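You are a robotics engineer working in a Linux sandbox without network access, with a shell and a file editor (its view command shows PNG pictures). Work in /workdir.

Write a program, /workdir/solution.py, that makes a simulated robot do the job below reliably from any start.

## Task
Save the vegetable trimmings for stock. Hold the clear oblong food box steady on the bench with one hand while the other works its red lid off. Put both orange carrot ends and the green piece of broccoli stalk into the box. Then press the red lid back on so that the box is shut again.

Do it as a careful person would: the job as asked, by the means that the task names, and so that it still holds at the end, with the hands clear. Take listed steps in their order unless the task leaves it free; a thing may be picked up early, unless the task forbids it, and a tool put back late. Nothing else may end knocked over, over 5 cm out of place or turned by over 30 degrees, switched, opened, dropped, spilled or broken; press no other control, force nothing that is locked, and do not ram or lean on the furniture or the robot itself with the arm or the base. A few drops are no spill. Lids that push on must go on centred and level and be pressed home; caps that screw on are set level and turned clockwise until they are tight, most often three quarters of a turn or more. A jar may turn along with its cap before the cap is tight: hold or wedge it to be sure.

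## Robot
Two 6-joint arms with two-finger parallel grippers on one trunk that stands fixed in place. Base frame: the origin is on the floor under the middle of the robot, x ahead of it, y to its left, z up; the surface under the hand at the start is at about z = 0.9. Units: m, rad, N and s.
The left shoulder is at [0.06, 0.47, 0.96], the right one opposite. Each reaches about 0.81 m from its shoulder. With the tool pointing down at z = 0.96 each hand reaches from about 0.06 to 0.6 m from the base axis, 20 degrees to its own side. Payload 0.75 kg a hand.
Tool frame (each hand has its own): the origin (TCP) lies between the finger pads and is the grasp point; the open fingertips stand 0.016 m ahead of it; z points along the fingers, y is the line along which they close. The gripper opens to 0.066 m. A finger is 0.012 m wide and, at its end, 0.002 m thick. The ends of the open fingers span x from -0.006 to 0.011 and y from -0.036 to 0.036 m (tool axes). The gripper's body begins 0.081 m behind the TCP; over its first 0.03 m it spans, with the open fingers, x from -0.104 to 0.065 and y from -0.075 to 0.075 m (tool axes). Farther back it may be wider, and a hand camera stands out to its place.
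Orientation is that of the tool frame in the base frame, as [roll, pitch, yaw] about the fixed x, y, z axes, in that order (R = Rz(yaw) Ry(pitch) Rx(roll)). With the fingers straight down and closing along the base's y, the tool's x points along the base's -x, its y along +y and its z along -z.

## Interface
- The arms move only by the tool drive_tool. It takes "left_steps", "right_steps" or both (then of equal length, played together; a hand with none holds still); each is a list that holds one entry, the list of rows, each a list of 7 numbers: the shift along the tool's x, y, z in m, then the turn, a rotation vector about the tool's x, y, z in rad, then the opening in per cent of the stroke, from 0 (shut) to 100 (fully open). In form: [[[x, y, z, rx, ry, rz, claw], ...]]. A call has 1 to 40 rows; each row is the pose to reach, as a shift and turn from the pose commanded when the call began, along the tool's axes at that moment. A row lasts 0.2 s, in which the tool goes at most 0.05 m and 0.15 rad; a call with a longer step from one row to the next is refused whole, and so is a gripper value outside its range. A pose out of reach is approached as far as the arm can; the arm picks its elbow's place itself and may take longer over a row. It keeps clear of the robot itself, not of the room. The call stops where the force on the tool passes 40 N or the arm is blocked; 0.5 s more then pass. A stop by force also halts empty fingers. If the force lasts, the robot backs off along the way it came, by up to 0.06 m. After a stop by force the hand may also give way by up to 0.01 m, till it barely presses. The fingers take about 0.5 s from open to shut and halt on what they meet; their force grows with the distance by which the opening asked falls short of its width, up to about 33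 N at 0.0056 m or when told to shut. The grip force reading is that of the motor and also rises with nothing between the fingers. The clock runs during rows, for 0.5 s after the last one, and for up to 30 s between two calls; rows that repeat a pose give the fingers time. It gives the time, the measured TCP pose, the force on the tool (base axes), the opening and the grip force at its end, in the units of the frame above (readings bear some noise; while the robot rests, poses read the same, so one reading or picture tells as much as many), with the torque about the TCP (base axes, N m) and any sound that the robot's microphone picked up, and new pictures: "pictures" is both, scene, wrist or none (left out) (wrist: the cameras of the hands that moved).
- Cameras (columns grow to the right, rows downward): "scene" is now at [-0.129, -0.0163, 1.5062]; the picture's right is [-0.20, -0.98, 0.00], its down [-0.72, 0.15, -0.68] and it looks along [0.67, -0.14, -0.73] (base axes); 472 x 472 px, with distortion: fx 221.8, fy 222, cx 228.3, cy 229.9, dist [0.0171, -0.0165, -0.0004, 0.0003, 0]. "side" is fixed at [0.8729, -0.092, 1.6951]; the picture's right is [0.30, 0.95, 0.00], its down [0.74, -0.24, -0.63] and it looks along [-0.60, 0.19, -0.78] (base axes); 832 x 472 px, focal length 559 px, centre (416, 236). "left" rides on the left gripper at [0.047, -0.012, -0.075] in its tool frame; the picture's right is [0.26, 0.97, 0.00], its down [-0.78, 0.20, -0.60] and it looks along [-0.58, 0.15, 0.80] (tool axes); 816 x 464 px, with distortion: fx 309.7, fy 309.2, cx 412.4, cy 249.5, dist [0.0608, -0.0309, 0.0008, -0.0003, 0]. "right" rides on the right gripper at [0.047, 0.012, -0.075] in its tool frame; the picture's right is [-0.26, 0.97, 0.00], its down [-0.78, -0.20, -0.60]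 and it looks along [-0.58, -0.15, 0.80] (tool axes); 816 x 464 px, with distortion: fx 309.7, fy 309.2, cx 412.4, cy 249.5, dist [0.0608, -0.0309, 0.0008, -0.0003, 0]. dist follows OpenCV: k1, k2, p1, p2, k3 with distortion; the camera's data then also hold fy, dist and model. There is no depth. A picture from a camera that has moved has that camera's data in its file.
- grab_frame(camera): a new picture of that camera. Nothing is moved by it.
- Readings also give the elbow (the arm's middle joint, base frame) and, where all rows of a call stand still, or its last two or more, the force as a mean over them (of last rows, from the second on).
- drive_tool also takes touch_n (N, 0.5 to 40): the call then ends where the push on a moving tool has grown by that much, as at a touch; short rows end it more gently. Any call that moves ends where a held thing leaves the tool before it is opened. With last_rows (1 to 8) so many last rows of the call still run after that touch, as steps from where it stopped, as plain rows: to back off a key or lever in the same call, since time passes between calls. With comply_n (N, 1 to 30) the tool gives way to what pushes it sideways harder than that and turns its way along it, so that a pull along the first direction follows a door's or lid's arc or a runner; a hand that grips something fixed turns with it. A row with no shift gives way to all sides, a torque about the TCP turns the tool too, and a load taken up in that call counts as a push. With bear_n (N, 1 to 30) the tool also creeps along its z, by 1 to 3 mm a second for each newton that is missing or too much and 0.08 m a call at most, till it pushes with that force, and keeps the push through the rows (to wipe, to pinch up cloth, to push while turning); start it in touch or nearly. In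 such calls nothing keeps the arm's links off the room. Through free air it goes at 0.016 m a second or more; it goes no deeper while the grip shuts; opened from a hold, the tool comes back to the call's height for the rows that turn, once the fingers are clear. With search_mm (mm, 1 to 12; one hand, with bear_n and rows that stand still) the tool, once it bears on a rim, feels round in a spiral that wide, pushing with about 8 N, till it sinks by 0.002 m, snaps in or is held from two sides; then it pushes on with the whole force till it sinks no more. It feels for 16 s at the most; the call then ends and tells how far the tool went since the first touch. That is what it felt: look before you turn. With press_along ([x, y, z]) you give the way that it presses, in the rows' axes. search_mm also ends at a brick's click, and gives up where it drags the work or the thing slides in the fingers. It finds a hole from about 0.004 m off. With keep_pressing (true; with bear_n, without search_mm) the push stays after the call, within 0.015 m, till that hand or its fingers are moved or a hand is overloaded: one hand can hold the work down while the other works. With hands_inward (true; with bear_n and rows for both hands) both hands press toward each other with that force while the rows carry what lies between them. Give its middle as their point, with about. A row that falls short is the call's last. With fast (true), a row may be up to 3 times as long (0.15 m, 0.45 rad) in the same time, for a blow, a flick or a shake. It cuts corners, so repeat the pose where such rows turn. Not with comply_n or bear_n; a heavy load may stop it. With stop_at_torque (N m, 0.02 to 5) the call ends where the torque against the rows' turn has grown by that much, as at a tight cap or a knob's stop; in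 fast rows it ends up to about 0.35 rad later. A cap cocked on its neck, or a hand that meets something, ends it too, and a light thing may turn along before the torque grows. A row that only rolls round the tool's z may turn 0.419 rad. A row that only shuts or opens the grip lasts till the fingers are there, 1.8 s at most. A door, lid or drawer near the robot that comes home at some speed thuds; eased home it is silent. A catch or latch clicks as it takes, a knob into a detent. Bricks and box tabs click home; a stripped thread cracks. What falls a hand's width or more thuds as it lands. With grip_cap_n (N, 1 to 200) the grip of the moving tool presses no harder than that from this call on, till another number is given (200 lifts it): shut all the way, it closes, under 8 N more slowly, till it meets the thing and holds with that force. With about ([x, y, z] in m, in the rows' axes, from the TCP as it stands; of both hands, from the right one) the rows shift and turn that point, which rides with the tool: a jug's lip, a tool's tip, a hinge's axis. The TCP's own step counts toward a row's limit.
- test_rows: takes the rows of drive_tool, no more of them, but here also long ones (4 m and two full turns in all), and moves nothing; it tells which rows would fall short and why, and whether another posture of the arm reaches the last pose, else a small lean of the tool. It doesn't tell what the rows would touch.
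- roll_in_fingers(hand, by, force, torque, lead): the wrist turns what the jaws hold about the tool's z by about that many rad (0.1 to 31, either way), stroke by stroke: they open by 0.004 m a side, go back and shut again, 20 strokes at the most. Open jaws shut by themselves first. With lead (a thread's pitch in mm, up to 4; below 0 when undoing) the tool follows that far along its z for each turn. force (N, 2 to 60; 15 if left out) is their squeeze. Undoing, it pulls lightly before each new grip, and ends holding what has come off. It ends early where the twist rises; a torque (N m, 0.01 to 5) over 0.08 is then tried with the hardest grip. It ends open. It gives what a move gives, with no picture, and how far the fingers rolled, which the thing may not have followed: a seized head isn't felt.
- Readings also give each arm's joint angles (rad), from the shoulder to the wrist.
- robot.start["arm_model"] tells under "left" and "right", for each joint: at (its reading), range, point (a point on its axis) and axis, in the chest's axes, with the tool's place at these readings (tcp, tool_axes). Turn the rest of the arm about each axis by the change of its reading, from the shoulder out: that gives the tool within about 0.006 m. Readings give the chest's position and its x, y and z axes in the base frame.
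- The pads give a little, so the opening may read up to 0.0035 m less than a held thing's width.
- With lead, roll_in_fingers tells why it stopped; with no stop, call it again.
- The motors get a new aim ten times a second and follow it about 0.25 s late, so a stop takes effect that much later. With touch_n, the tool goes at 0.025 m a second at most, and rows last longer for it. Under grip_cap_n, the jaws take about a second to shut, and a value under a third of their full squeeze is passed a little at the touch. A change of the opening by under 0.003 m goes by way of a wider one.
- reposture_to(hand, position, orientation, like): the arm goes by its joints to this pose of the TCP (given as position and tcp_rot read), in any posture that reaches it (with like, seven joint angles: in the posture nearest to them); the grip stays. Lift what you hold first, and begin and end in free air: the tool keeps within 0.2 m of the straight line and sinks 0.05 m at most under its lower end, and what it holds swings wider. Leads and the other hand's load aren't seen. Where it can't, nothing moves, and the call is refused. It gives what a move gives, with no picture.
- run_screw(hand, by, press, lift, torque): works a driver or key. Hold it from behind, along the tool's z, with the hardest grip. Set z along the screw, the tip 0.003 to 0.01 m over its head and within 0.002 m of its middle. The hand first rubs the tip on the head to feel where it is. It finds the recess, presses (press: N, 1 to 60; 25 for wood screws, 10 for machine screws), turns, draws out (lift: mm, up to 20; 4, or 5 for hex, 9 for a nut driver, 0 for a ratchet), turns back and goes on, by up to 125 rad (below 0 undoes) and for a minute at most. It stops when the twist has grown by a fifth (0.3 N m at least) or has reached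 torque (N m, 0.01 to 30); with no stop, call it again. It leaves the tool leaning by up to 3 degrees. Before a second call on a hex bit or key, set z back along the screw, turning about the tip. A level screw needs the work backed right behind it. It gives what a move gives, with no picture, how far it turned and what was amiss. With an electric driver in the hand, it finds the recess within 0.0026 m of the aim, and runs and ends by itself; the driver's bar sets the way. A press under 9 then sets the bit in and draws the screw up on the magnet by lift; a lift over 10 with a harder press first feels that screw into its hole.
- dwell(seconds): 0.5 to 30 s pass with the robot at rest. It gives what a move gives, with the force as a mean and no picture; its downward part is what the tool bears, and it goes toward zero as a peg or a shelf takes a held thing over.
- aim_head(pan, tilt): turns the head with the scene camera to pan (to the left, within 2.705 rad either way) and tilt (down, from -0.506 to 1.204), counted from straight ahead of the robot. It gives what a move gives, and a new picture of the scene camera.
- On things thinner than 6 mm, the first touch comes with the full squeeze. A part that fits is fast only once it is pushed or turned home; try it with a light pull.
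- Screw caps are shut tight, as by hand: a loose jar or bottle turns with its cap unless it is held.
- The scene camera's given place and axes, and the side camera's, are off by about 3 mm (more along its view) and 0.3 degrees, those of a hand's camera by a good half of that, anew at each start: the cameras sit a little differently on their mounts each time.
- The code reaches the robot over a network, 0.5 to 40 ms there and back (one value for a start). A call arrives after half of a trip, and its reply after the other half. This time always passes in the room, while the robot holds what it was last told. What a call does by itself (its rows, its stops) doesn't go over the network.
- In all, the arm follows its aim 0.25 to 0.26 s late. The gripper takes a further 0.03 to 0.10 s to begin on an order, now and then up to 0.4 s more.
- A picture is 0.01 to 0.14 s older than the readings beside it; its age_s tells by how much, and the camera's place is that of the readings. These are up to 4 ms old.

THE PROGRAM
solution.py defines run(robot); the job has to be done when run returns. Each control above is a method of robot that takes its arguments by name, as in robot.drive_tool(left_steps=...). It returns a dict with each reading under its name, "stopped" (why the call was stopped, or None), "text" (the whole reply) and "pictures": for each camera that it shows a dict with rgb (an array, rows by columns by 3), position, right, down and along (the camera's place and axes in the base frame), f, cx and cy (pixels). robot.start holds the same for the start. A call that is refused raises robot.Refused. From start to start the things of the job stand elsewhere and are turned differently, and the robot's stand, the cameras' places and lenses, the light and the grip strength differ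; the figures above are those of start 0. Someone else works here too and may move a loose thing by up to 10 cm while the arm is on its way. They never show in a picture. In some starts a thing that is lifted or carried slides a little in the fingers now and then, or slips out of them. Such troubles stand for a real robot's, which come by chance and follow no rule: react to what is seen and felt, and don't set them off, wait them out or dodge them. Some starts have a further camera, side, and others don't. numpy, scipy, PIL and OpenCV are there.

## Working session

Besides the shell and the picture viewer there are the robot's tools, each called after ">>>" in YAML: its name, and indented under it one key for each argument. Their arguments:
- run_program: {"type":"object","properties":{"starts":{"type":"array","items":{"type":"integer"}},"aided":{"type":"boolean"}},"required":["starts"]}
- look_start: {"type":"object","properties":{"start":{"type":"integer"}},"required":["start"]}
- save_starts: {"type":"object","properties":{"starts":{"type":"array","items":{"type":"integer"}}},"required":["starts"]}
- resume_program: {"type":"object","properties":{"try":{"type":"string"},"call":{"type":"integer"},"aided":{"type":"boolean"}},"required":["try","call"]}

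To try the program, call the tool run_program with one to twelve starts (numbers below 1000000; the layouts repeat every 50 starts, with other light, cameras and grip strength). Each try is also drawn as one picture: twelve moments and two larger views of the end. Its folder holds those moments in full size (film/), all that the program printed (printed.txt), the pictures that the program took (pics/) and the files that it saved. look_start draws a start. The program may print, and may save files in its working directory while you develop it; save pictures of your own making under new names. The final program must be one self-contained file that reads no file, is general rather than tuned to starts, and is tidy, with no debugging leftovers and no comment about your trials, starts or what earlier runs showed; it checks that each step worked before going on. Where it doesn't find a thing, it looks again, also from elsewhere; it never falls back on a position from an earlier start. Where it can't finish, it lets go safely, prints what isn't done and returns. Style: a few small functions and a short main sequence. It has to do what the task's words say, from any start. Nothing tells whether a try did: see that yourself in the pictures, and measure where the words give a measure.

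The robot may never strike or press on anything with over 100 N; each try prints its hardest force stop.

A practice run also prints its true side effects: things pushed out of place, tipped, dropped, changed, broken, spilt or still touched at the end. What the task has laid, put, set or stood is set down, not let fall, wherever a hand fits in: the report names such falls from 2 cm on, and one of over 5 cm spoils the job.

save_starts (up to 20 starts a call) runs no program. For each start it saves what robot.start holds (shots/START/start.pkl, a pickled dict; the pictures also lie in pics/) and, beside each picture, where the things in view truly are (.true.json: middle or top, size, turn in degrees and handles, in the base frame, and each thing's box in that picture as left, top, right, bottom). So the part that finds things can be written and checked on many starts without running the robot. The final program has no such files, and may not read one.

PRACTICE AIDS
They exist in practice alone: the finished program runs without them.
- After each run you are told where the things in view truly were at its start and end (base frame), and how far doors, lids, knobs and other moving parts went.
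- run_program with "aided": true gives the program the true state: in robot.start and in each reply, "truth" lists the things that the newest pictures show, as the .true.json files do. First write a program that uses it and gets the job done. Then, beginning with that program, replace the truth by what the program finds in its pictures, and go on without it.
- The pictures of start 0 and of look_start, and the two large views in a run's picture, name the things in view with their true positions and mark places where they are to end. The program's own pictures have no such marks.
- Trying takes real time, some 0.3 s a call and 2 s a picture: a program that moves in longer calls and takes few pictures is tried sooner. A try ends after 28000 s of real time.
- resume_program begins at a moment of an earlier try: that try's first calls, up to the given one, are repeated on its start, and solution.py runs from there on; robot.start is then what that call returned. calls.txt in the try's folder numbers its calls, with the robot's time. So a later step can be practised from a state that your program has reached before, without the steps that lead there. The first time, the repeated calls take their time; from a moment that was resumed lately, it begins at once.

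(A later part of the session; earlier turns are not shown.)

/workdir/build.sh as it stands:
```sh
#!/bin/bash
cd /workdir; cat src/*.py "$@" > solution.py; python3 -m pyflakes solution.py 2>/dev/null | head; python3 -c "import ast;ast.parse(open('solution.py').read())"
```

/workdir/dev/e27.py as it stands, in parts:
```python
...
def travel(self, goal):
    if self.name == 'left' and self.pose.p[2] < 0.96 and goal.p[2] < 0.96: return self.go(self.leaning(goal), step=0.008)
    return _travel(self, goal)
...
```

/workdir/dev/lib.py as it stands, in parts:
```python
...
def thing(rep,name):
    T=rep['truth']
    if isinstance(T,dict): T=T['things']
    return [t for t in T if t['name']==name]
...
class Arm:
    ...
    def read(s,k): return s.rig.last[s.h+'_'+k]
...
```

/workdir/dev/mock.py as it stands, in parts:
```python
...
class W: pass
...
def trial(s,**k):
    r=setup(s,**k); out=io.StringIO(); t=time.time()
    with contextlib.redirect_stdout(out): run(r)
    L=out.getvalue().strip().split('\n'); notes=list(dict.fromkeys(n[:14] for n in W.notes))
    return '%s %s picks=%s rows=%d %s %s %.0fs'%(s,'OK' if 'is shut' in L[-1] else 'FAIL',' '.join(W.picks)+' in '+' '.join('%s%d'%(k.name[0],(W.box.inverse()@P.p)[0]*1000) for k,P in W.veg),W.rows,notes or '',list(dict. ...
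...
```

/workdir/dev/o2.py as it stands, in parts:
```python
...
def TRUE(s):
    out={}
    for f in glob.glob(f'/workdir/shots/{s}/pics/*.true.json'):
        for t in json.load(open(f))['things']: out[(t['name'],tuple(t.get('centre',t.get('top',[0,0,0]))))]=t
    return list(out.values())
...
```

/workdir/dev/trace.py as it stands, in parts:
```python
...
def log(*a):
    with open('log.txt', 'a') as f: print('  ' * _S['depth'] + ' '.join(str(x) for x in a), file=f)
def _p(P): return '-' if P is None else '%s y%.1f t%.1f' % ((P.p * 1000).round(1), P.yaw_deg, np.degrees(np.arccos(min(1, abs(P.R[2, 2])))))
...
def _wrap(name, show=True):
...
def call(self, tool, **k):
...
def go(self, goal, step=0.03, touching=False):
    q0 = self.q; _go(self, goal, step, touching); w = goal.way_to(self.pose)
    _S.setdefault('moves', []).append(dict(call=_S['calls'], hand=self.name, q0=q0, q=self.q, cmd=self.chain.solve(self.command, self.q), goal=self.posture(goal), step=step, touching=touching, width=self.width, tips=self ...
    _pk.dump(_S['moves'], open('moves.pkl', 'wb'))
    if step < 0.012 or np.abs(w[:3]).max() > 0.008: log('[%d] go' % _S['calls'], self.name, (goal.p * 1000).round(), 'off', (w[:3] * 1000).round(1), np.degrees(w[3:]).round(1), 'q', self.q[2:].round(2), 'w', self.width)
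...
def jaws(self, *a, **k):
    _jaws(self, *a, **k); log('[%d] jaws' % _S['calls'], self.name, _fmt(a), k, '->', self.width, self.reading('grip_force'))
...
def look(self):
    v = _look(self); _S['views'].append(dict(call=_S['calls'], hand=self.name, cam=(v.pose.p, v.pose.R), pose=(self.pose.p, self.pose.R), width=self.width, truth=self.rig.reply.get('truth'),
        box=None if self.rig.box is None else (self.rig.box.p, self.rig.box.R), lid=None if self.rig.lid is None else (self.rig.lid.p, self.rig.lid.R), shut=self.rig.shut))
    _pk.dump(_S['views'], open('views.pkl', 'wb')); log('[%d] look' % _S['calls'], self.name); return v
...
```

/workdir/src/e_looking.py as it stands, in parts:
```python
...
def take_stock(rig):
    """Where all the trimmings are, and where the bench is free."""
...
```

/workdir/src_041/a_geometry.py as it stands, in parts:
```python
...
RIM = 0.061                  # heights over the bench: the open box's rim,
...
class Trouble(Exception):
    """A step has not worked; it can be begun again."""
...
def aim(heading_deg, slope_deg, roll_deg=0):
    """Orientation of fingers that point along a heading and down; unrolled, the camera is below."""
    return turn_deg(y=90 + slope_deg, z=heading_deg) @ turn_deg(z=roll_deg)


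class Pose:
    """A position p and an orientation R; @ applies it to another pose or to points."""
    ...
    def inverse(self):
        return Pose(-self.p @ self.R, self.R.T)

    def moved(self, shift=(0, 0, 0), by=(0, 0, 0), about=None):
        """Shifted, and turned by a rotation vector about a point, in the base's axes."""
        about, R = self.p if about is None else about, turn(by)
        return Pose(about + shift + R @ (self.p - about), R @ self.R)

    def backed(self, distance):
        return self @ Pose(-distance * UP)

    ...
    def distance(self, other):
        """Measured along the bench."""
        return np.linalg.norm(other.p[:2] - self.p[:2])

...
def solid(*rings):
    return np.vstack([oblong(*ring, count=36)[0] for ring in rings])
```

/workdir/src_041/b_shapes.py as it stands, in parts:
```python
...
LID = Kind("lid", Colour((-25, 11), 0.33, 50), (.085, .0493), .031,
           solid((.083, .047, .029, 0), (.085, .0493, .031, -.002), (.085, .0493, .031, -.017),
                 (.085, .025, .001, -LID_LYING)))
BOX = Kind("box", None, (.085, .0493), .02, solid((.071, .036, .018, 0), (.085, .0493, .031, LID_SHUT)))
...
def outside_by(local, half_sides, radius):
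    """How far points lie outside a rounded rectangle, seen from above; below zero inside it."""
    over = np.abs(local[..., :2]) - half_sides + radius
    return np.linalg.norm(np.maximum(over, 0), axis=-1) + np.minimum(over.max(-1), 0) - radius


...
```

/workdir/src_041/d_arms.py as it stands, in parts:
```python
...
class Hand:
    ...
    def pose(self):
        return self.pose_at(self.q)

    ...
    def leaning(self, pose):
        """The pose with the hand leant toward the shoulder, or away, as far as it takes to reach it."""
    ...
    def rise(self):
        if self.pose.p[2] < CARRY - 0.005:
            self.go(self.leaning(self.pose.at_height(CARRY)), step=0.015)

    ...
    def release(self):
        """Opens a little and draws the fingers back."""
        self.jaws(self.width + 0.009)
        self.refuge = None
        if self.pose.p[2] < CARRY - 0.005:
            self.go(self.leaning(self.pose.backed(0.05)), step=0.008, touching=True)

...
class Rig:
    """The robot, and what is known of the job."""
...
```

```bash
cd /workdir; cat > t37.py <<'EOF'
import re,glob,numpy as np
# jumps of things on the bench while no hand holds anything, from the TRUE lines
n=0
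for run in sorted(glob.glob('runs/03[5]*')+glob.glob('runs/04[015]*')+glob.glob('runs/02[2-7]*')):
    try: L=open(run+'/log.txt').read().split('\n')
    except: continue
    n+=1
    last=None; held=False; ctx=''
    for i,l in enumerate(L):
        if l.strip().startswith('>'): ctx=l.strip()[:40]
        if 'jaws' in l: held=True
        if 'TRUE' in l:
            T=[(m.group(1),np.array(m.group(2).split(),float),int(m.group(3))) for m in re.finditer(r'(\w+) \[([^]]*)\] y(-?\d+)',l)]
            if last is not None and not held:
                for k,p,y in T:
                    c=[(np.linalg.norm(p-q),q,yy) for kk,q,yy in last if kk==k]
                    same=[1 for kk,q,yy in T if kk==k]
                    if c and len(c)>=(2 if k=='car' else 1):
                        d,q,yy=min(c,key=lambda t:t[0])
                        if d>15: print(run[5:],l.split()[0],k,q,'->',p,'%.0f mm'%d,'turn',y-yy,ctx)
            if last is None or held: last=T
            else:
                for k in set(t[0] for t in T):
                    if len([t for t in T if t[0]==k])>=len([t for t in last if t[0]==k]): last=[t for t in last if t[0]!=k]+[t for t in T if t[0]==k]
            held=False
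print(n)
EOF
python3 t37.py; grep -h ": " runs/04[0125]*/printed.txt | sort | uniq -c | sort -rn | head -20
```

```text
022_start0 [64] lid [ 357. -145.  990.] -> [ 379. -383.  941.] 244 mm turn 0 > park_lid right, [ 368.5 -383.2  927. ]
022_start0 [238] lid [ 387. -377. 1002.] -> [ 345. -133. 1003.] 248 mm turn -1 > pinch_lid right, 1, 0.03
022_start0 [246] lid [ 345. -133. 1003.] -> [ 366. -152.  961.] 51 mm turn 0 > pinch_lid right, 1, 0.03
022_start10 [59] lid [ 322. -156.  997.] -> [ 326. -388.  939.] 239 mm turn -2 > park_lid right, [ 329.5 -386.4  927. ]
022_start10 [203] lid [ 334. -383. 1000.] -> [ 310. -143. 1002.] 241 mm turn 1 > pinch_lid right, 1, 0.03
022_start10 [211] lid [ 310. -143. 1002.] -> [ 330. -161.  961.] 49 mm turn -1 > pinch_lid right, 1, 0.03
022_start2 [98] lid [ 309. -257. 1004.] -> [ 325. -489.  939.] 241 mm turn 1 > park_lid right, [ 318.3 -483.7  927. ]
022_start2 [288] lid [ 321. -481.  998.] -> [ 303. -244. 1007.] 238 mm turn -7 > pinch_lid right, 1, 0.03
022_start2 [296] lid [ 303. -244. 1007.] -> [ 321. -261.  966.] 48 mm turn 0 > pinch_lid right, 1, 0.03
022_start3 [30] car [347.  41. 908.] -> [397.  71. 908.] 58 mm turn -6 > pick right, car [349.2  41.9 900. ] y-
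022_start3 [74] lid [ 306. -133.  998.] -> [ 326. -355.  939.] 231 mm turn 0 > park_lid right, [ 328.  -354.7  927. ]
022_start3 [270] lid [ 348. -350. 1000.] -> [ 295. -123. 1002.] 233 mm turn 2 > pinch_lid right, 1, 0.03
022_start3 [278] lid [ 295. -123. 1002.] -> [ 313. -140.  961.] 48 mm turn 0 > pinch_lid right, 1, 0.03
024_start14 [62] lid [307. -90. 988.] -> [ 325. -307.  940.] 223 mm turn 1 > park_lid right, [ 327.7 -310.   927. ]
024_start14 [99] bro [292. 150. 909.] -> [299.  90. 909.] 60 mm turn 2 > pick right, bro [296.8 149.8 899.9] y-
024_start2 [74] lid [ 310. -256. 1000.] -> [ 324. -489.  938.] 242 mm turn -1 > park_lid right, [ 319.2 -484.3  927. ]
024_start21 [60] lid [ 307. -134.  993.] -> [ 325. -369.  938.] 242 mm turn 0 > park_lid right, [ 321.5 -371.8  927. ]
024_start21 [156] lid [ 323. -369. 1000.] -> [ 296. -143. 1007.] 228 mm turn -1 > pinch_lid right, [79.  0. -5.] y-90.0 
024_start21 [164] lid [ 296. -143. 1007.] -> [ 317. -124.  960.] 55 mm turn 0 > pinch_lid right, [79.  0. -5.] y-90.0 
024_start21 [219] lid [ 312. -226.  989.] -> [ 318. -451.  939.] 231 mm turn 6 > park_lid right, [ 313.6 -455.8  927. ]
024_start21 [239] lid [ 319. -452.  990.] -> [ 300. -131. 1005.] 322 mm turn 0 > pinch_lid right, [79.  0. -5.] y-90.0 
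024_start4 [81] lid [ 353. -136.  989.] -> [ 377. -364.  937.] 235 mm turn 1 > park_lid right, [ 374.6 -363.   927. ]
024_start4 [195] lid [ 374. -367.  998.] -> [ 344. -141. 1009.] 228 mm turn -2 > pinch_lid right, [79.  0. -5.] y-90.0 
024_start4 [224] lid [ 345. -123.  997.] -> [ 371. -359.  940.] 244 mm turn 1 > park_lid right, [ 367.1 -357.5  927. ]
024_start4 [264] lid [ 367. -358.  997.] -> [ 346. -125. 1009.] 234 mm turn 0 > pinch_lid right, [79.  0. -5.] y-90.0 
024_start4 [272] foo [ 356. -121.  930.] -> [ 367. -109.  930.] 16 mm turn 0 > pinch_lid right, [79.  0. -5.] y-90.0 
024_start4 [272] car [347. -82. 912.] -> [358. -70. 913.] 16 mm turn 0 > pinch_lid right, [79.  0. -5.] y-90.0 
024_start4 [272] bro [ 345. -111.  921.] -> [356. -99. 921.] 16 mm turn 0 > pinch_lid right, [79.  0. -5.] y-90.0 
024_start4 [272] car [ 356. -159.  912.] -> [ 367. -147.  912.] 16 mm turn 0 > pinch_lid right, [79.  0. -5.] y-90.0 
024_start4 [272] lid [ 346. -125. 1009.] -> [ 367. -108.  961.] 55 mm turn -1 > pinch_lid right, [79.  0. -5.] y-90.0 
024_start7 [80] lid [ 357. -179.  990.] -> [ 378. -412.  940.] 239 mm turn -1 > park_lid right, [ 375.5 -415.   927. ]
026_start2 [44] lid [ 334. -488.  999.] -> [ 299. -239. 1010.] 252 mm turn -3 > pinch_lid right, [-39.  -43.5  -2.2] y
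026_start2 [52] lid [ 299. -239. 1010.] -> [ 321. -257.  962.] 56 mm turn -1 > pinch_lid right, [-39.  -43.5  -2.2] y
026_start2 [57] lid [ 321. -257.  962.] -> [ 310. -251. 1035.] 74 mm turn 1 > park_lid right, [ 303.3 -467.6  927. ]
026_start2 [60] lid [ 310. -251. 1035.] -> [ 308. -472.  938.] 241 mm turn -2 > park_lid right, [ 303.3 -467.6  927. ]
026_start2 [104] lid [ 318. -468. 1001.] -> [ 312. -243. 1013.] 225 mm turn 1 > pinch_lid right, [-39.  -43.5  -3.7] y
026_start2 [112] foo [ 320. -257.  930.] -> [ 336. -258.  930.] 16 mm turn 1 > pinch_lid right, [-39.  -43.5  -3.7] y
026_start2 [112] car [ 317. -221.  912.] -> [ 332. -222.  912.] 15 mm turn 1 > pinch_lid right, [-39.  -43.5  -3.7] y
026_start2 [112] bro [ 317. -256.  913.] -> [ 333. -257.  913.] 16 mm turn 0 > pinch_lid right, [-39.  -43.5  -3.7] y
026_start2 [112] car [ 318. -295.  912.] -> [ 335. -296.  912.] 17 mm turn 1 > pinch_lid right, [-39.  -43.5  -3.7] y
026_start2 [112] lid [ 312. -243. 1013.] -> [ 335. -259.  967.] 54 mm turn 0 > pinch_lid right, [-39.  -43.5  -3.7] y
026_start2 [117] lid [ 335. -259.  967.] -> [ 322. -258. 1037.] 71 mm turn 0 > park_lid right, [ 303.3 -467.6  927. ]
026_start2 [120] lid [ 322. -258. 1037.] -> [ 308. -472.  937.] 237 mm turn -4 > park_lid right, [ 303.3 -467.6  927. ]
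026_start2 [141] lid [ 312. -473. 1003.] -> [ 328. -249. 1006.] 225 mm turn -1 > pinch_lid right, [-39.  -43.5  -2.2] y
026_start2 [149] car [ 332. -222.  912.] -> [ 346. -229.  912.] 16 mm turn -2 > pinch_lid right, [-39.  -43.5  -2.2] y
026_start2 [149] lid [ 328. -249. 1006.] -> [ 349. -265.  960.] 53 mm turn -1 > pinch_lid right, [-39.  -43.5  -2.2] y
026_start2 [155] foo [ 348. -266.  930.] -> [ 313. -253.  930.] 37 mm turn -1 > park_lid right, [ 303.3 -467.6  927. ]
026_start2 [155] car [ 346. -229.  912.] -> [ 311. -216.  912.] 37 mm turn -1 > park_lid right, [ 303.3 -467.6  927. ]
026_start2 [155] bro [ 345. -264.  913.] -> [ 310. -252.  913.] 37 mm turn 0 > park_lid right, [ 303.3 -467.6  927. ]
026_start2 [155] car [ 346. -303.  913.] -> [ 311. -291.  912.] 37 mm turn 0 > park_lid right, [ 303.3 -467.6  927. ]
026_start2 [155] lid [ 349. -265.  960.] -> [ 310. -250. 1019.] 72 mm turn 0 > park_lid right, [ 303.3 -467.6  927. ]
026_start2 [158] lid [ 310. -250. 1019.] -> [ 307. -472.  938.] 236 mm turn 0 > park_lid right, [ 303.3 -467.6  927. ]
027_start2 [21] lid [ 328. -490. 1005.] -> [ 302. -242. 1009.] 249 mm turn -3 > pinch_lid right, [-39.  -44.5  -6. ] y
027_start2 [36] lid [ 304. -261.  965.] -> [ 320. -261.  961.] 16 mm turn 0 > slide_lid_home
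035_start1 [60] lid [ 307. -205.  996.] -> [ 327. -438.  939.] 241 mm turn -1 > park_lid right, [ 323.3 -437.4  927. ]
035_start1 [155] lid [ 322. -436. 1009.] -> [ 293. -190. 1007.] 248 mm turn 0 > pinch_lid right, [-39.  -44.5  -6. ] y
035_start11 [82] lid [ 360. -228. 1000.] -> [ 378. -469.  947.] 247 mm turn 5 > park_lid right, [ 374.2 -467.6  927. ]
035_start11 [194] lid [ 376. -469. 1009.] -> [ 354. -211. 1008.] 259 mm turn -3 > pinch_lid right, [-39.  -44.5  -6. ] y
035_start12 [29] bro [414.   6. 909.] -> [510.  13. 909.] 96 mm turn 2 > pick right, bro [417.    8.5 899.9] y-
035_start12 [73] lid [ 458. -150.  984.] -> [ 475. -381.  940.] 236 mm turn 2 > park_lid right, [ 477.6 -378.8  927. ]
035_start13 [76] lid [ 311. -263.  993.] -> [ 326. -496.  941.] 239 mm turn 0 > park_lid right, [ 319.8 -494.7  927. ]
035_start13 [93] car [ 435. -289.  908.] -> [ 371. -341.  908.] 82 mm turn -4 > pick right, car [ 433.  -288.5  900.1]
035_start13 [196] lid [ 323. -497. 1006.] -> [ 301. -248. 1009.] 250 mm turn 0 > pinch_lid right, [-39.  -44.5  -6. ] y
035_start15 [59] lid [ 412. -183.  996.] -> [ 426. -413.  938.] 238 mm turn 2 > park_lid right, [ 421.9 -419.5  927. ]
035_start21 [60] lid [ 307. -131.  992.] -> [ 326. -369.  936.] 245 mm turn 0 > park_lid right, [ 321.5 -372.3  927. ]
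035_start21 [120] bro [419. 132. 909.] -> [363. 132. 909.] 56 mm turn 0 > pick left, bro [415.7 128.7 900. ] y-1
035_start21 [190] lid [ 325. -368. 1006.] -> [ 295. -118. 1006.] 252 mm turn -1 > pinch_lid right, [-39.  -44.5  -6. ] y
035_start25 [78] lid [ 305. -144.  989.] -> [ 325. -376.  939.] 238 mm turn -2 > park_lid right, [ 320.6 -375.2  927. ]
035_start25 [93] foo [ 307. -144.  930.] -> [313. -44. 930.] 100 mm turn 0 > pick right, car [ 440.9 -195.   900. ]
035_start25 [103] car [ 287. -141. 1027.] -> [ 233. -170. 1072.] 76 mm turn 0 > pick right, car [ 440.9 -195.   900. ]
035_start25 [105] car [ 233. -170. 1072.] -> [ 345.  -91. 1052.] 139 mm turn 0 > pick right, car [ 440.9 -195.   900. ]
035_start25 [107] car [ 345.  -91. 1052.] -> [ 294.  -43. 1021.] 77 mm turn 0 > pick right, car [ 440.9 -195.   900. ]
035_start5 [29] car [376. -52. 908.] -> [423. -85. 908.] 57 mm turn -4 > pick right, car [375.4 -50.2 900.1] y-
035_start5 [71] lid [ 304. -187.  996.] -> [ 324. -423.  938.] 244 mm turn 0 > park_lid right, [ 322.8 -420.6  927. ]
035_start5 [167] lid [ 322. -424. 1005.] -> [ 294. -174. 1009.] 252 mm turn 0 > pinch_lid right, [-39.  -44.5  -6. ] y
035_start5 [209] lid [ 324. -197. 1014.] -> [ 319. -425.  932.] 242 mm turn 3 > park_lid right, [ 317.5 -424.4  927. ]
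035_start5 [230] lid [ 320. -428. 1007.] -> [ 317. -176. 1007.] 252 mm turn 0 > pinch_lid right, [-39.  -44.5  -6. ] y
035_start5 [272] lid [ 350. -198. 1009.] -> [ 324. -426.  935.] 241 mm turn 2 > park_lid right, [ 324.  -426.2  927. ]
035_start5 [295] lid [ 326. -429. 1007.] -> [ 348. -184. 1008.] 246 mm turn -5 > pinch_lid right, [-39.  -44.5  -6. ] y
035_start5 [337] lid [ 380. -203. 1010.] -> [ 333. -418.  939.] 231 mm turn 0 > park_lid right, [ 333.9 -419.1  927. ]
035_start5 [358] lid [ 340. -423. 1008.] -> [ 371. -190. 1008.] 235 mm turn 0 > pinch_lid right, [-39.  -44.5  -6. ] y
035_start6 [78] lid [ 359. -195.  989.] -> [ 373. -425.  933.] 237 mm turn 1 > park_lid right, [ 378.  -425.9  927. ]
035_start6 [174] lid [ 375. -425. 1003.] -> [ 350. -177. 1008.] 249 mm turn -2 > pinch_lid right, [-39.  -44.5  -6. ] y
035_start6 [217] lid [ 371. -196.  997.] -> [ 370. -428.  937.] 240 mm turn 2 > park_lid right, [ 373.7 -428.8  927. ]
035_start6 [238] lid [ 372. -431. 1004.] -> [ 368. -186. 1008.] 245 mm turn -2 > pinch_lid right, [-39.  -44.5  -6. ] y
035_start6 [281] lid [ 392. -203.  999.] -> [ 379. -438.  940.] 243 mm turn 3 > park_lid right, [ 383.2 -437.8  927. ]
035_start6 [302] lid [ 380. -441. 1006.] -> [ 390. -192. 1008.] 249 mm turn -5 > pinch_lid right, [-39.  -44.5  -6. ] y
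035_start7 [80] lid [ 355. -179.  992.] -> [ 378. -412.  940.] 240 mm turn 0 > park_lid right, [ 375.  -415.5  927. ]
035_start7 [195] lid [ 374. -414. 1007.] -> [ 344. -165. 1007.] 251 mm turn 0 > pinch_lid right, [-39.  -44.5  -6. ] y
035_start8 [60] lid [ 353. -156.  988.] -> [ 377. -389.  940.] 239 mm turn -1 > park_lid right, [ 374.5 -386.1  927. ]
035_start8 [173] lid [ 379. -388. 1005.] -> [ 345. -140. 1008.] 250 mm turn 1 > pinch_lid right, [-39.  -44.5  -6. ] y
035_start9 [98] lid [ 306. -198.  994.] -> [ 328. -431.  938.] 241 mm turn -2 > park_lid right, [ 328.8 -429.3  927. ]
035_start9 [232] lid [ 322. -406. 1005.] -> [ 296. -184. 1009.] 224 mm turn -4 > pinch_lid right, [-39.  -44.5  -6. ] y
035_start9 [274] lid [ 323. -206. 1008.] -> [ 326. -447.  934.] 252 mm turn 1 > park_lid right, [ 330.2 -449.2  927. ]
035_start9 [295] lid [ 330. -447. 1004.] -> [ 318. -194. 1008.] 253 mm turn -6 > pinch_lid right, [-39.  -44.5  -6. ] y
040_start12 [77] lid [ 460. -149. 1002.] -> [ 508. -425.  938.] 287 mm turn 1 > park_lid right, [ 507.5 -424.4  927. ]
040_start12 [196] lid [ 510. -423. 1001.] -> [ 450. -137. 1007.] 292 mm turn -2 > pinch_lid right, [-39.  -44.5  -6. ] y
040_start14 [60] lid [ 306.  -89. 1004.] -> [ 327. -307.  942.] 228 mm turn -1 > park_lid right, [ 327.6 -310.1  927. ]
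040_start14 [192] lid [ 322. -309. 1007.] -> [ 295.  -73. 1002.] 238 mm turn 2 > pinch_lid right, [-39.  -44.5  -6. ] y
040_start15 [59] lid [ 409. -182. 1009.] -> [ 427. -413.  942.] 241 mm turn 1 > park_lid right, [ 422.1 -419.5  927. ]
040_start15 [191] lid [ 433. -412. 1004.] -> [ 403. -165. 1005.] 249 mm turn 0 > pinch_lid right, [-39.  -44.5  -6. ] y
040_start16 [61] lid [303. -93. 999.] -> [ 324. -315.  941.] 230 mm turn -1 > park_lid right, [ 324.6 -312.9  927. ]
040_start16 [174] lid [ 323. -317. 1005.] -> [ 296.  -86. 1004.] 233 mm turn 1 > pinch_lid right, [-39.  -44.5  -6. ] y
040_start20 [77] lid [ 306. -122.  999.] -> [ 327. -339.  941.] 226 mm turn -1 > park_lid right, [ 329.6 -344.1  927. ]
040_start20 [190] lid [ 325. -343. 1004.] -> [ 295. -112. 1003.] 233 mm turn 1 > pinch_lid right, [-39.  -44.5  -6. ] y
040_start25 [78] lid [ 304. -141. 1004.] -> [ 326. -378.  940.] 246 mm turn -1 > park_lid right, [ 319.7 -376.6  927. ]
040_start25 [115] car [456. -50. 908.] -> [413.  34. 908.] 94 mm turn -1 > pick right, car [450.7 -49.9 900. ] y-
040_start25 [184] lid [ 326. -380. 1007.] -> [ 296. -125. 1003.] 257 mm turn 1 > pinch_lid right, [-39.  -44.5  -6. ] y
040_start29 [64] lid [ 353. -144. 1002.] -> [ 376. -376.  939.] 241 mm turn -1 > park_lid right, [ 376.4 -373.8  927. ]
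040_start29 [214] lid [ 376. -376. 1004.] -> [ 348. -133. 1005.] 245 mm turn -1 > pinch_lid right, [-39.  -44.5  -6. ] y
040_start3 [101] lid [ 309. -137. 1010.] -> [ 326. -366.  937.] 241 mm turn -4 > park_lid right, [ 328.7 -369.2  927. ]
040_start3 [229] lid [ 324. -369. 1008.] -> [ 298. -129. 1001.] 242 mm turn 5 > pinch_lid right, [-39.  -44.5  -6. ] y
040_start31 [59] lid [ 358. -159. 1005.] -> [ 378. -391.  942.] 241 mm turn -1 > park_lid right, [ 380.4 -394.   927. ]
040_start31 [171] lid [ 373. -392. 1006.] -> [ 348. -144. 1001.] 249 mm turn -2 > pinch_lid right, [-39.  -44.5  -6. ] y
040_start33 [78] lid [ 357. -142. 1006.] -> [ 376. -380.  936.] 249 mm turn 0 > park_lid right, [ 378.  -382.1  927. ]
040_start33 [190] lid [ 373. -379. 1003.] -> [ 345. -127. 1003.] 254 mm turn 0 > pinch_lid right, [-39.  -44.5  -6. ] y
040_start5 [77] lid [ 306. -184. 1006.] -> [ 322. -423.  940.] 248 mm turn -2 > park_lid right, [ 322.7 -420.7  927. ]
040_start5 [170] lid [ 323. -424. 1010.] -> [ 302. -176. 1004.] 249 mm turn 3 > pinch_lid right, [-39.  -44.5  -6. ] y
040_start6 [76] lid [ 356. -194. 1000.] -> [ 375. -427.  940.] 241 mm turn 0 > park_lid right, [ 378.9 -425.5  927. ]
040_start6 [169] lid [ 380. -427. 1004.] -> [ 355. -180. 1007.] 248 mm turn -1 > pinch_lid right, [-39.  -44.5  -6. ] y
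041_start50 [62] lid [ 365. -143. 1009.] -> [ 378. -379.  941.] 246 mm turn 1 > park_lid right, [ 376.6 -382.7  927. ]
041_start50 [155] lid [ 374. -376. 1009.] -> [ 352. -127. 1000.] 250 mm turn 5 > pinch_lid right, [-39.  -44.5  -6. ] y
041_start52 [76] lid [ 316. -254. 1003.] -> [ 325. -488.  937.] 243 mm turn 3 > park_lid right, [ 325.  -492.7  927. ]
041_start52 [170] lid [ 338. -484. 1003.] -> [ 310. -248. 1004.] 238 mm turn -13 > pinch_lid right, [-39.  -44.5  -6. ] y
041_start54 [60] lid [ 361. -124. 1008.] -> [ 378. -347.  938.] 234 mm turn -1 > park_lid right, [ 379.  -349.9  927. ]
041_start54 [230] lid [ 373. -349. 1010.] -> [ 350. -116.  997.] 234 mm turn 2 > pinch_lid right, [-39.  -44.5  -6. ] y
041_start60 [60] lid [ 326. -152. 1013.] -> [ 325. -390.  939.] 249 mm turn -2 > park_lid right, [ 320.  -389.7  927. ]
041_start60 [153] lid [ 323. -390. 1006.] -> [ 313. -145. 1003.] 245 mm turn 3 > pinch_lid right, [-39.  -44.5  -6. ] y
041_start67 [75] lid [ 308. -198. 1002.] -> [ 328. -434.  938.] 245 mm turn -1 > park_lid right, [ 325.6 -435.5  927. ]
041_start67 [168] lid [ 324. -432. 1007.] -> [ 301. -189. 1000.] 244 mm turn 1 > pinch_lid right, [-39.  -44.5  -6. ] y
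041_start68 [77] lid [ 311. -183. 1005.] -> [ 324. -421.  935.] 248 mm turn -4 > park_lid right, [ 324.4 -422.3  927. ]
041_start68 [170] lid [ 322. -422. 1006.] -> [ 298. -178. 1003.] 245 mm turn 3 > pinch_lid right, [-39.  -44.5  -6. ] y
041_start69 [58] lid [ 316. -199. 1005.] -> [ 324. -433.  936.] 244 mm turn 2 > park_lid right, [ 324.7 -435.5  927. ]
041_start69 [73] foo [ 315. -200.  930.] -> [ 344. -268.  930.] 74 mm turn 0 > pick right, car [ 480.1 -187.4  900. ]
041_start69 [82] car [ 293. -198. 1024.] -> [ 323. -268. 1023.] 76 mm turn -1 > pick right, car [ 480.1 -187.4  900. ]
041_start69 [153] lid [ 323. -438. 1009.] -> [ 336. -257. 1005.] 182 mm turn 2 > pinch_lid right, [-39.  -44.5  -6. ] y
041_start72 [77] lid [ 311. -183.  995.] -> [ 322. -421.  941.] 244 mm turn -1 > park_lid right, [ 329.2 -423.6  927. ]
041_start72 [92] foo [ 319. -176.  930.] -> [ 366. -135.  930.] 62 mm turn 0 > pick right, car [ 507.1 -133.2  900.1]
041_start72 [101] car [ 294. -181. 1019.] -> [ 243. -213. 1074.] 82 mm turn 0 > pick right, car [ 507.1 -133.2  900.1]
041_start72 [103] car [ 243. -213. 1074.] -> [ 349. -130. 1048.] 137 mm turn 0 > pick right, car [ 507.1 -133.2  900.1]
041_start72 [105] car [ 349. -130. 1048.] -> [ 345. -132. 1021.] 27 mm turn -1 > pick right, car [ 507.1 -133.2  900.1]
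041_start72 [195] lid [ 323. -421. 1005.] -> [ 352. -120. 1005.] 302 mm turn 2 > pinch_lid right, [-39.  -44.5  -6. ] y
041_start73 [74] lid [ 321. -258.  998.] -> [ 326. -497.  935.] 247 mm turn 1 > park_lid right, [ 321.2 -495.4  927. ]
041_start73 [167] lid [ 327. -500. 1007.] -> [ 307. -251. 1003.] 250 mm turn 1 > pinch_lid right, [-39.  -44.5  -6. ] y
041_start73 [198] lid [ 309. -269. 1005.] -> [ 327. -517.  939.] 257 mm turn -1 > park_lid right, [ 324.1 -514.   927. ]
041_start73 [220] lid [ 332. -515. 1003.] -> [ 317. -260. 1007.] 255 mm turn 0 > pinch_lid right, [-39.  -44.5  -6. ] y
041_start74 [59] lid [ 308. -200. 1005.] -> [ 326. -438.  938.] 248 mm turn -1 > park_lid right, [ 326.3 -442.9  927. ]
041_start74 [116] bro [268. -12. 909.] -> [298.  29. 909.] 51 mm turn -4 > pick right, bro [267.9 -16.3 899.9] y-
041_start74 [165] lid [ 323. -436. 1007.] -> [ 296. -193. 1006.] 244 mm turn 2 > pinch_lid right, [-39.  -44.5  -6. ] y
041_start76 [59] lid [ 307. -173. 1000.] -> [ 327. -409.  939.] 245 mm turn -1 > park_lid right, [ 328.7 -409.   927. ]
041_start76 [152] lid [ 324. -408. 1006.] -> [ 297. -163. 1004.] 246 mm turn 2 > pinch_lid right, [-39.  -44.5  -6. ] y
041_start77 [59] lid [ 306. -204.  999.] -> [ 328. -441.  939.] 245 mm turn 0 > park_lid right, [ 322.3 -439.8  927. ]
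041_start77 [153] lid [ 327. -436. 1009.] -> [ 301. -192. 1007.] 245 mm turn 0 > pinch_lid right, [-39.  -44.5  -6. ] y
045_start201 [58] lid [ 314. -201. 1004.] -> [ 326. -436.  936.] 245 mm turn -2 > park_lid right, [ 318.6 -441.8  927. ]
045_start201 [151] lid [ 327. -439. 1009.] -> [ 300. -196. 1004.] 245 mm turn 1 > pinch_lid right, [-39.  -44.5  -6. ] y
045_start203 [77] lid [ 312. -133. 1008.] -> [ 325. -369.  939.] 246 mm turn -1 > park_lid right, [ 326.5 -363.7  927. ]
045_start203 [209] lid [ 325. -366. 1005.] -> [ 300. -122. 1004.] 245 mm turn -1 > pinch_lid right, [-39.  -44.5  -6. ] y
045_start207 [76] lid [ 361. -175. 1002.] -> [ 374. -412.  941.] 245 mm turn 1 > park_lid right, [ 366.3 -407.8  927. ]
045_start207 [188] lid [ 379. -413. 1007.] -> [ 354. -167. 1002.] 247 mm turn -1 > pinch_lid right, [-39.  -44.5  -6. ] y
045_start208 [59] lid [ 362. -153. 1007.] -> [ 380. -389.  942.] 245 mm turn -1 > park_lid right, [ 378.3 -391.1  927. ]
045_start208 [169] lid [ 379. -389. 1006.] -> [ 351. -145. 1005.] 246 mm turn 1 > pinch_lid right, [-39.  -44.5  -6. ] y
045_start209 [95] lid [ 309. -198. 1002.] -> [ 326. -429.  935.] 241 mm turn -1 > park_lid right, [ 324.5 -428.8  927. ]
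045_start209 [188] lid [ 326. -429. 1006.] -> [ 301. -188. 1004.] 242 mm turn 1 > pinch_lid right, [-39.  -44.5  -6. ] y
045_start211 [57] lid [ 360. -223. 1007.] -> [ 376. -457.  937.] 245 mm turn 3 > park_lid right, [ 379.5 -457.7  927. ]
045_start211 [150] lid [ 377. -452. 1007.] -> [ 352. -215. 1004.] 238 mm turn 2 > pinch_lid right, [-39.  -44.5  -6. ] y
045_start213 [28] bro [280. -46. 909.] -> [271.  44. 909.] 90 mm turn -1 > pick right, bro [280.4 -48.  899.9] y-
045_start213 [70] lid [ 315. -259.  995.] -> [ 328. -497.  941.] 244 mm turn 2 > park_lid right, [ 327.1 -496.7  927. ]
045_start213 [163] lid [ 329. -493. 1007.] -> [ 307. -250. 1000.] 244 mm turn -1 > pinch_lid right, [-39.  -44.5  -6. ] y
045_start221 [59] lid [ 315. -130. 1004.] -> [ 327. -367.  941.] 246 mm turn -2 > park_lid right, [ 325.5 -368.8  927. ]
045_start221 [173] lid [ 321. -373. 1006.] -> [ 298. -126. 1007.] 248 mm turn 0 > pinch_lid right, [-39.  -44.5  -6. ] y
045_start228 [77] lid [ 310. -199. 1002.] -> [ 326. -435.  940.] 245 mm turn -1 > park_lid right, [ 326.1 -436.   927. ]
045_start228 [114] car [320.  36. 908.] -> [339. -17. 908.] 56 mm turn 5 > pick right, car [324.1  38.3 900. ] y-
045_start228 [183] lid [ 320. -434. 1008.] -> [ 302. -189. 1002.] 246 mm turn 4 > pinch_lid right, [-39.  -44.5  -6. ] y
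045_start230 [59] lid [ 313. -191. 1001.] -> [ 325. -427.  936.] 245 mm turn 0 > park_lid right, [ 328.3 -431.5  927. ]
045_start230 [74] foo [ 311. -191.  930.] -> [ 356. -130.  930.] 76 mm turn 0 > pick right, car [409.2 -62.2 900.1] y0
045_start232 [78] lid [ 306. -179. 1002.] -> [ 326. -413.  940.] 243 mm turn -1 > park_lid right, [ 327.8 -414.4  927. ]
045_start232 [135] bro [259.  54. 909.] -> [283. 133. 909.] 83 mm turn 3 > pick right, bro [262.3  55.  899.9] y-
045_start232 [184] lid [ 324. -416. 1003.] -> [ 297. -172. 1008.] 246 mm turn -2 > pinch_lid right, [-39.  -44.5  -6. ] y
045_start234 [58] lid [ 356. -202. 1005.] -> [ 377. -436.  938.] 244 mm turn 1 > park_lid right, [ 375.4 -436.6  927. ]
045_start234 [151] lid [ 381. -434. 1005.] -> [ 353. -192. 1006.] 244 mm turn 0 > pinch_lid right, [-39.  -44.5  -6. ] y
61
      8 open_box: injected slip
      8 fill_box: no trimming can be laid aside
      6 open_box: the lid is not where it should be
      3 fill_box: the carrot end is not where it was
      2 fill_box: the broccoli stalk is not where it was
      1 shut_box: a move was stopped in row 4 (right hand): the held thing left the tool; the commanded pose is now the measured one
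      1 open_box: the right hand was stopped: stopped in row 1 (left hand): the held thing left the tool; the commanded pose is now the measured one
      1 open_box: the broccoli stalk is not where it was
      1 open_box: a move was stopped in row 1 (right hand): the held thing left the tool; the commanded pose is now the measured one
      1 fill_box: a move was stopped in row 8 (right hand): the held thing left the tool; the commanded pose is now the measured one
      1 Not done: take the lid off, put the trimmings in, press the lid on
      1 Not done: put the trimmings in, press the lid on
```

```bash
cd /workdir
cat > t38.py <<'EOF'
exec(open('/workdir/dev/mock.py').read())
from multiprocessing import Pool
_pick=pick
def clear(kind,P,skip):
    pts=P@(kind.points if kind is not BOX else solid((.072,.037,.018,0)))
    l=W.origin.inverse()@pts; p=l[:,:2]
    d=[p[:,1]+0.11-0.01,np.linalg.norm(p-[-0.22,0.315],axis=-1)-0.135,np.linalg.norm(p-[0.29,0.22],axis=-1)-0.06,0.33-p[:,1],np.linalg.norm(p-[-0.44,0.225],axis=-1)-0.06]
    for j,(k,Q) in enumerate(W.veg):
        if j!=skip: d.append(outside_by(Q.inverse()@pts,k.half_sides,k.radius))
    if kind is not BOX: d.append(outside_by(W.box.inverse()@pts,(.072,.037),.018))
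    if not W.shut: d.append(outside_by(W.lid.inverse()@pts,LID.half_sides,LID.radius)-(0.012 if kind is BOX else 0))
    if kind is BOX and any(outside_by(P.inverse()@Q.p,(.072,.037),.018)<0 for k,Q in W.veg): return False
    return np.min(d)>0.004
def pick(hand,thing,grasp):
    r=W.rng
    if W.todo=='box' and not W.shut or W.todo in (0,1,2) and W.veg[W.todo][1].distance(thing.pose)<0.01:
        for _ in range(200):
            a=r.uniform(0,6.283); s=r.uniform(0.05,0.1)*np.array([np.cos(a),np.sin(a),0])
            if W.todo=='box':
                if clear(BOX,W.box.moved(s),-1): W.box=W.box.moved(s); W.note='box->%s'%W.box.p[:2].round(3); break
            elif clear(W.veg[W.todo][0],W.veg[W.todo][1].moved(s),W.todo):
                W.veg[W.todo][1]=W.veg[W.todo][1].moved(s); W.note='veg%d->%s'%(W.todo,W.veg[W.todo][1].p[:2].round(3)); break
        W.todo=None; raise Trouble('moved')
    return _pick(hand,thing,grasp)
def job(seed):
    W.rng=np.random.default_rng(seed); W.todo='box' if sys.argv[1]=='box' else int(W.rng.integers(3)); W.note=''
    o=trial(seed%35); return 'seed%d '%seed+o+' '+W.note+' from %s'%W.origin.p[:2]
globals()['persist'].__defaults__
_persist=persist
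persist=lambda rig,step,tries:_persist(rig,step,min(tries,3))
with Pool(2) as p:
    for l in p.imap(job,range(int(sys.argv[2]),int(sys.argv[3])) if sys.argv[2]!='-' else map(int,sys.argv[3:])): print(l,flush=True)
EOF
./build.sh dev/trace.py; OMP_NUM_THREADS=1 timeout 560 python3 t38.py box 0 140 > v/box_sweep.txt; wc -l v/box_sweep.txt; grep -v " OK .*rows=[0-9]*  \['fill_box: moved'\]" v/box_sweep.txt | cut -c1-260
```

```text
140 v/box_sweep.txt
seed3 3 OK picks=rc18 rc18 lc6 rc18 lb0 rb24 in c-36 c36 b0 rows=1246 ['plate'] ['fill_box: moved'] 26s box->[ 0.363 -0.097] from [ 0.31  -0.129]
seed11 11 FAIL picks=rc0 rc30 in c-36 c36 b-83 rows=642  ['fill_box: moved', 'fill_box: no trimming can be laid aside'] 4s box->[ 0.412 -0.161] from [ 0.36  -0.215]
seed12 12 FAIL picks=rb18 rc18 rc18 in c137 c-142 b218 rows=720  ['fill_box: moved', 'fill_box: the right hand cannot reach into the box'] 12s box->[ 0.46  -0.046] from [ 0.46  -0.143]
seed14 14 OK picks=rc18 lc18 rc30 lb42 rb30 in c-37 c24 b-12 rows=1250 ['plate'] ['fill_box: moved'] 51s box->[ 0.321 -0.002] from [ 0.31  -0.084]
seed16 16 OK picks=rc24 rb36 lc36 rc30 in c-36 c0 b24 rows=1168 ['plate'] ['fill_box: moved'] 7s box->[ 0.366 -0.052] from [ 0.31 -0.09]
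seed26 26 FAIL picks=rc12 lc18 rc24 in c-36 c36 b-30 rows=753  ['fill_box: moved', 'fill_box: no trimming can be laid aside'] 6s box->[ 0.388 -0.134] from [ 0.31  -0.169]
seed27 27 FAIL picks=rc0 rb0 in c-27 c-36 b36 rows=676  ['fill_box: moved', 'fill_box: no trimming can be laid aside'] 10s box->[ 0.37  -0.196] from [ 0.31 -0.2 ]
seed41 6 FAIL picks=rb18 rb18 lc18 rc30 in c46 c36 b-36 rows=865  ['fill_box: moved', 'fill_box: no trimming can be laid aside'] 15s box->[ 0.424 -0.122] from [ 0.36  -0.187]
seed46 11 FAIL picks=rc30 rb12 in c4 c-36 b36 rows=622  ['fill_box: moved', 'fill_box: no trimming can be laid aside'] 10s box->[ 0.405 -0.245] from [ 0.36  -0.215]
seed50 15 FAIL picks=lc18 rc24 lb0 rb24 in c10 c-36 b36 rows=959  ['fill_box: moved', 'fill_box: no trimming can be laid aside'] 24s box->[ 0.417 -0.094] from [ 0.41  -0.176]
seed61 26 OK picks=rc12 rb6 lc48 rc12 in c-36 c0 b36 rows=1044 ['plate'] ['fill_box: moved'] 14s box->[ 0.34 -0.09] from [ 0.31  -0.169]
seed68 33 FAIL picks=rc18 rc12 lb0 rb30 in c-36 c-52 b36 rows=976  ['fill_box: moved', 'fill_box: no trimming can be laid aside'] 14s box->[ 0.444 -0.15 ] from [ 0.36  -0.137]
seed71 1 FAIL picks=rc0 rc30 in c-36 c36 b-94 rows=658  ['fill_box: moved', 'fill_box: no trimming can be laid aside'] 6s box->[ 0.308 -0.124] from [ 0.31 -0.2 ]
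seed74 4 FAIL picks=rc36 lb12 rb30 in c-11 c-36 b36 rows=804  ['fill_box: moved', 'fill_box: no trimming can be laid aside'] 8s box->[ 0.447 -0.122] from [ 0.36  -0.124]
seed76 6 FAIL picks=rb18 rc36 rb18 in c12 c-36 b36 rows=723  ['fill_box: moved', 'fill_box: no trimming can be laid aside'] 11s box->[ 0.418 -0.156] from [ 0.36  -0.187]
seed82 12 FAIL picks=rb18 rc18 rc18 in c136 c-143 b217 rows=720  ['fill_box: moved', 'fill_box: the right hand cannot reach into the box'] 14s box->[ 0.48  -0.046] from [ 0.46  -0.143]
seed84 14 OK picks=rc18 lc18 rc30 lb48 rb30 in c-37 c12 b-12 rows=1250 ['bench left 0.8', 'plate'] ['fill_box: moved'] 57s box->[0.322 0.002] from [ 0.31  -0.084]
seed85 15 FAIL picks=lc18 rc24 lb0 rb24 in c10 c-36 b36 rows=959  ['fill_box: moved', 'fill_box: no trimming can be laid aside'] 27s box->[ 0.42  -0.093] from [ 0.41  -0.176]
seed88 18 FAIL picks=rb18 rc0 rb18 in c-36 c-40 b36 rows=770  ['fill_box: moved', 'fill_box: no trimming can be laid aside'] 11s box->[ 0.333 -0.1  ] from [ 0.31  -0.182]
seed96 26 FAIL picks=rc12 lc18 rc18 in c-36 c36 b-12 rows=794  ['fill_box: moved', 'fill_box: no trimming can be laid aside'] 9s box->[ 0.392 -0.115] from [ 0.31  -0.169]
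seed108 3 OK picks=rc18 rc18 lc6 rc18 lb0 rb24 in c-36 c36 b0 rows=1249 ['plate'] ['fill_box: moved'] 27s box->[ 0.36  -0.083] from [ 0.31  -0.129]
seed113 8 FAIL picks=lc12 rc24 in c23 c-36 b-91 rows=708  ['fill_box: moved', 'fill_box: no trimming can be laid aside'] 13s box->[ 0.412 -0.125] from [ 0.36 -0.15]
seed117 12 FAIL picks=rb18 rb0 lc18 rc30 in c0 c36 b-37 rows=919  ['fill_box: moved', 'fill_box: no trimming can be laid aside'] 19s box->[ 0.501 -0.184] from [ 0.46  -0.143]
seed119 14 FAIL picks=lc0 rc30 lb0 rb30 in c-68 c-36 b36 rows=916  ['fill_box: moved', 'fill_box: no trimming can be laid aside'] 14s box->[ 0.393 -0.108] from [ 0.31  -0.084]
seed120 15 FAIL picks=lc18 rc30 lb18 rb30 in c10 c-36 b36 rows=864  ['fill_box: moved', 'fill_box: no trimming can be laid aside'] 25s box->[ 0.409 -0.093] from [ 0.41  -0.176]
seed121 16 OK picks=rc24 rb36 lc48 rc30 in c-36 c0 b36 rows=1162 ['plate', 'bench left 0.8'] ['fill_box: moved'] 5s box->[ 0.321 -0.04 ] from [ 0.31 -0.09]
seed138 33 FAIL picks=rc18 rc12 lb0 rb30 in c-36 c0 b36 rows=943  ['fill_box: moved', 'fill_box: no trimming can be laid aside'] 16s box->[ 0.432 -0.097] from [ 0.36  -0.137]
seed139 34 FAIL picks=rc18 rb30 in c3 c-36 b36 rows=634  ['fill_box: moved', 'fill_box: no trimming can be laid aside'] 9s box->[ 0.394 -0.153] from [ 0.36  -0.195]
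```

```bash
cd /workdir; cat > dev/e28.py <<'EOF'

# ---- experiment: slide the box back
WALL_PINCH = Pose([0.03, -0.042, RIM - 0.009], aim(180, 65, 180))
def slide_box(rig, place):
    hand = rig.right
    hand.rise()
    hand.opening = 0.03
    hand.travel((rig.box @ WALL_PINCH).backed(0.03))
    hand.go(hand.leaning(rig.box @ WALL_PINCH), step=0.006)
    hand.look()
    hand.jaws(0, force=10, rows=7)
    hand.look()
    hand.go(hand.leaning(hand.pose.moved(place.p - rig.box.p)), step=0.005, touching=True)
    hand.look()
    rig.box = place
    hand.release()
_wrap('slide_box')
def run(robot):
    rig = Rig(robot)
    persist(rig, find_box, 3); home = rig.box
    persist(rig, open_box, 3)
    persist(rig, fill_box, 1)
    rig.call('dwell', seconds=5)
    take_stock(rig)
    log('MOVED', _p(home), _p(rig.box))
    goal = rig.box.moved(home.p - rig.box.p)
    if abs(home.p[1] + 0.198) < 0.008: goal = rig.box.moved([-0.04, -0.0, 0])
    slide_box(rig, goal)
    take_stock(rig)
    log('AFTER', _p(goal), _p(rig.box))
    persist(rig, let_go, 3)
EOF
./build.sh dev/trace.py dev/e28.py
```

```text
(no output)
```

>>> run_program:
  starts: [230,72,69]
  aided: true

```text
start 230: the program ran to its end; ended at 250 s after 153 calls; force stops 0; side effects: none; picture: runs/046_start230/film.png
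truly, at the start (base frame, m): food box middle [0.31, -0.186, 0.93], turned -90.0 degrees; carrot end middle [0.406, -0.059, 0.908], turned 127.0 degrees; broccoli stalk middle [0.273, 0.072, 0.909], turned 71.0 degrees; carrot end middle [0.402, 0.057, 0.908], turned -48.0 degrees; lid middle [0.31, -0.186, 0.959], turned -90.0 degrees; worn scouring pad middle [0.55, 0.45, 0.905]; sponge middle [0.535, 0.254, 0.916]; coffee mug middle [0.53, -0.476, 0.947], turned 110.0 degrees
truly, at the end (base frame, m): food box middle [0.269, -0.188, 0.93], turned -90.0 degrees; carrot end middle [0.264, -0.151, 0.912], turned 83.0 degrees; broccoli stalk middle [0.262, -0.187, 0.913], turned 1.0 degrees; carrot end middle [0.263, -0.224, 0.912], turned -110.0 degrees; lid middle [0.323, -0.428, 0.918], turned -89.0 degrees; coffee mug middle [0.53, -0.476, 0.947], turned 110.0 degrees; worn scouring pad middle [0.55, 0.45, 0.905]; sponge middle [0.535, 0.254, 0.916]; saucepan lid middle [0.682, -0.497, 1.015], turned 115.0 degrees; saucepan middle [0.647, -0.422, 0.949], turned 115.0 degrees
truly, parts that move: dial turns from 0 (shut) to 355 (open) degrees: 0 at the start, 0 to 0 on the way, 0 at the end; top drawer slides from 0 (shut) to 420 (open) mm: 0 at the start, 0 to 0 on the way, 0 at the end; left cupboard door turns from 0 (shut) to 95 (open) degrees: 0 at the start, 0 to 0 on the way, 0 at the end; middle drawer slides from 0 (shut) to 420 (open) mm: 0 at the start, 0 to 0 on the way, 0 at the end

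start 72: the program ran to its end; ended at 281 s after 172 calls; force stops 0; side effects: none; picture: runs/046_start72/film.png
truly, at the start (base frame, m): food box middle [0.31, -0.181, 0.93], turned -90.0 degrees; carrot end middle [0.498, -0.132, 0.908], turned 149.0 degrees; broccoli stalk middle [0.271, 0.048, 0.909], turned -125.0 degrees; carrot end middle [0.4, -0.019, 0.908], turned 118.0 degrees; lid middle [0.31, -0.181, 0.959], turned -90.0 degrees; worn scouring pad middle [0.55, 0.45, 0.905]; sponge middle [0.535, 0.259, 0.916]; coffee mug middle [0.53, -0.471, 0.947], turned 110.0 degrees
truly, at the end (base frame, m): food box middle [0.309, -0.181, 0.93], turned -89.0 degrees; carrot end middle [0.302, -0.141, 0.912], turned 120.0 degrees; broccoli stalk middle [0.302, -0.18, 0.913], turned -179.0 degrees; carrot end middle [0.298, -0.22, 0.912], turned 85.0 degrees; lid middle [0.325, -0.422, 0.918], turned -89.0 degrees; coffee mug middle [0.53, -0.471, 0.947], turned 110.0 degrees; worn scouring pad middle [0.55, 0.45, 0.905]; sponge middle [0.535, 0.259, 0.916]; saucepan lid middle [0.682, -0.491, 1.015], turned 115.0 degrees; saucepan middle [0.647, -0.416, 0.949], turned 115.0 degrees
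truly, parts that move: dial turns from 0 (shut) to 355 (open) degrees: 0 at the start, 0 to 0 on the way, 0 at the end; top drawer slides from 0 (shut) to 420 (open) mm: 0 at the start, 0 to 0 on the way, 0 at the end; middle drawer slides from 0 (shut) to 420 (open) mm: 0 at the start, 0 to 0 on the way, 0 at the end; left cupboard door turns from 0 (shut) to 95 (open) degrees: 0 at the start, 0 to 0 on the way, 0 at the end

start 69: the program ran to its end; ended at 249 s after 158 calls; force stops 0; side effects: food box was pushed out of place; picture: runs/046_start69/film.png
truly, at the start (base frame, m): food box middle [0.31, -0.196, 0.93], turned -90.0 degrees; carrot end middle [0.477, -0.189, 0.908], turned 64.0 degrees; broccoli stalk middle [0.288, 0.075, 0.909], turned 68.0 degrees; carrot end middle [0.42, 0.027, 0.908], turned -162.0 degrees; lid middle [0.31, -0.196, 0.959], turned -90.0 degrees; worn scouring pad middle [0.55, 0.45, 0.905]; sponge middle [0.535, 0.244, 0.916]; coffee mug middle [0.53, -0.486, 0.947], turned 110.0 degrees
truly, at the end (base frame, m): food box middle [0.239, -0.251, 0.93], turned -91.0 degrees; carrot end middle [0.236, -0.215, 0.912], turned 29.0 degrees; broccoli stalk middle [0.229, -0.248, 0.913], turned -7.0 degrees; carrot end middle [0.228, -0.285, 0.912], turned 138.0 degrees; lid middle [0.333, -0.436, 0.918], turned -92.0 degrees; coffee mug middle [0.53, -0.486, 0.947], turned 110.0 degrees; worn scouring pad middle [0.55, 0.45, 0.905]; sponge middle [0.535, 0.244, 0.916]; saucepan lid middle [0.682, -0.506, 1.015], turned 115.0 degrees; saucepan middle [0.647, -0.431, 0.949], turned 115.0 degrees
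truly, parts that move: dial turns from 0 (shut) to 355 (open) degrees: 0 at the start, 0 to 0 on the way, 0 at the end; top drawer slides from 0 (shut) to 420 (open) mm: 0 at the start, 0 to 0 on the way, 0 at the end; left cupboard door turns from 0 (shut) to 95 (open) degrees: 0 at the start, 0 to 0 on the way, 0 at the end; middle drawer slides from 0 (shut) to 420 (open) mm: 0 at the start, 0 to 0 on the way, 0 at the end
open_box: a move was stopped in row 6 (right hand): the held thing left the tool; the commanded pose is now the measured one
```

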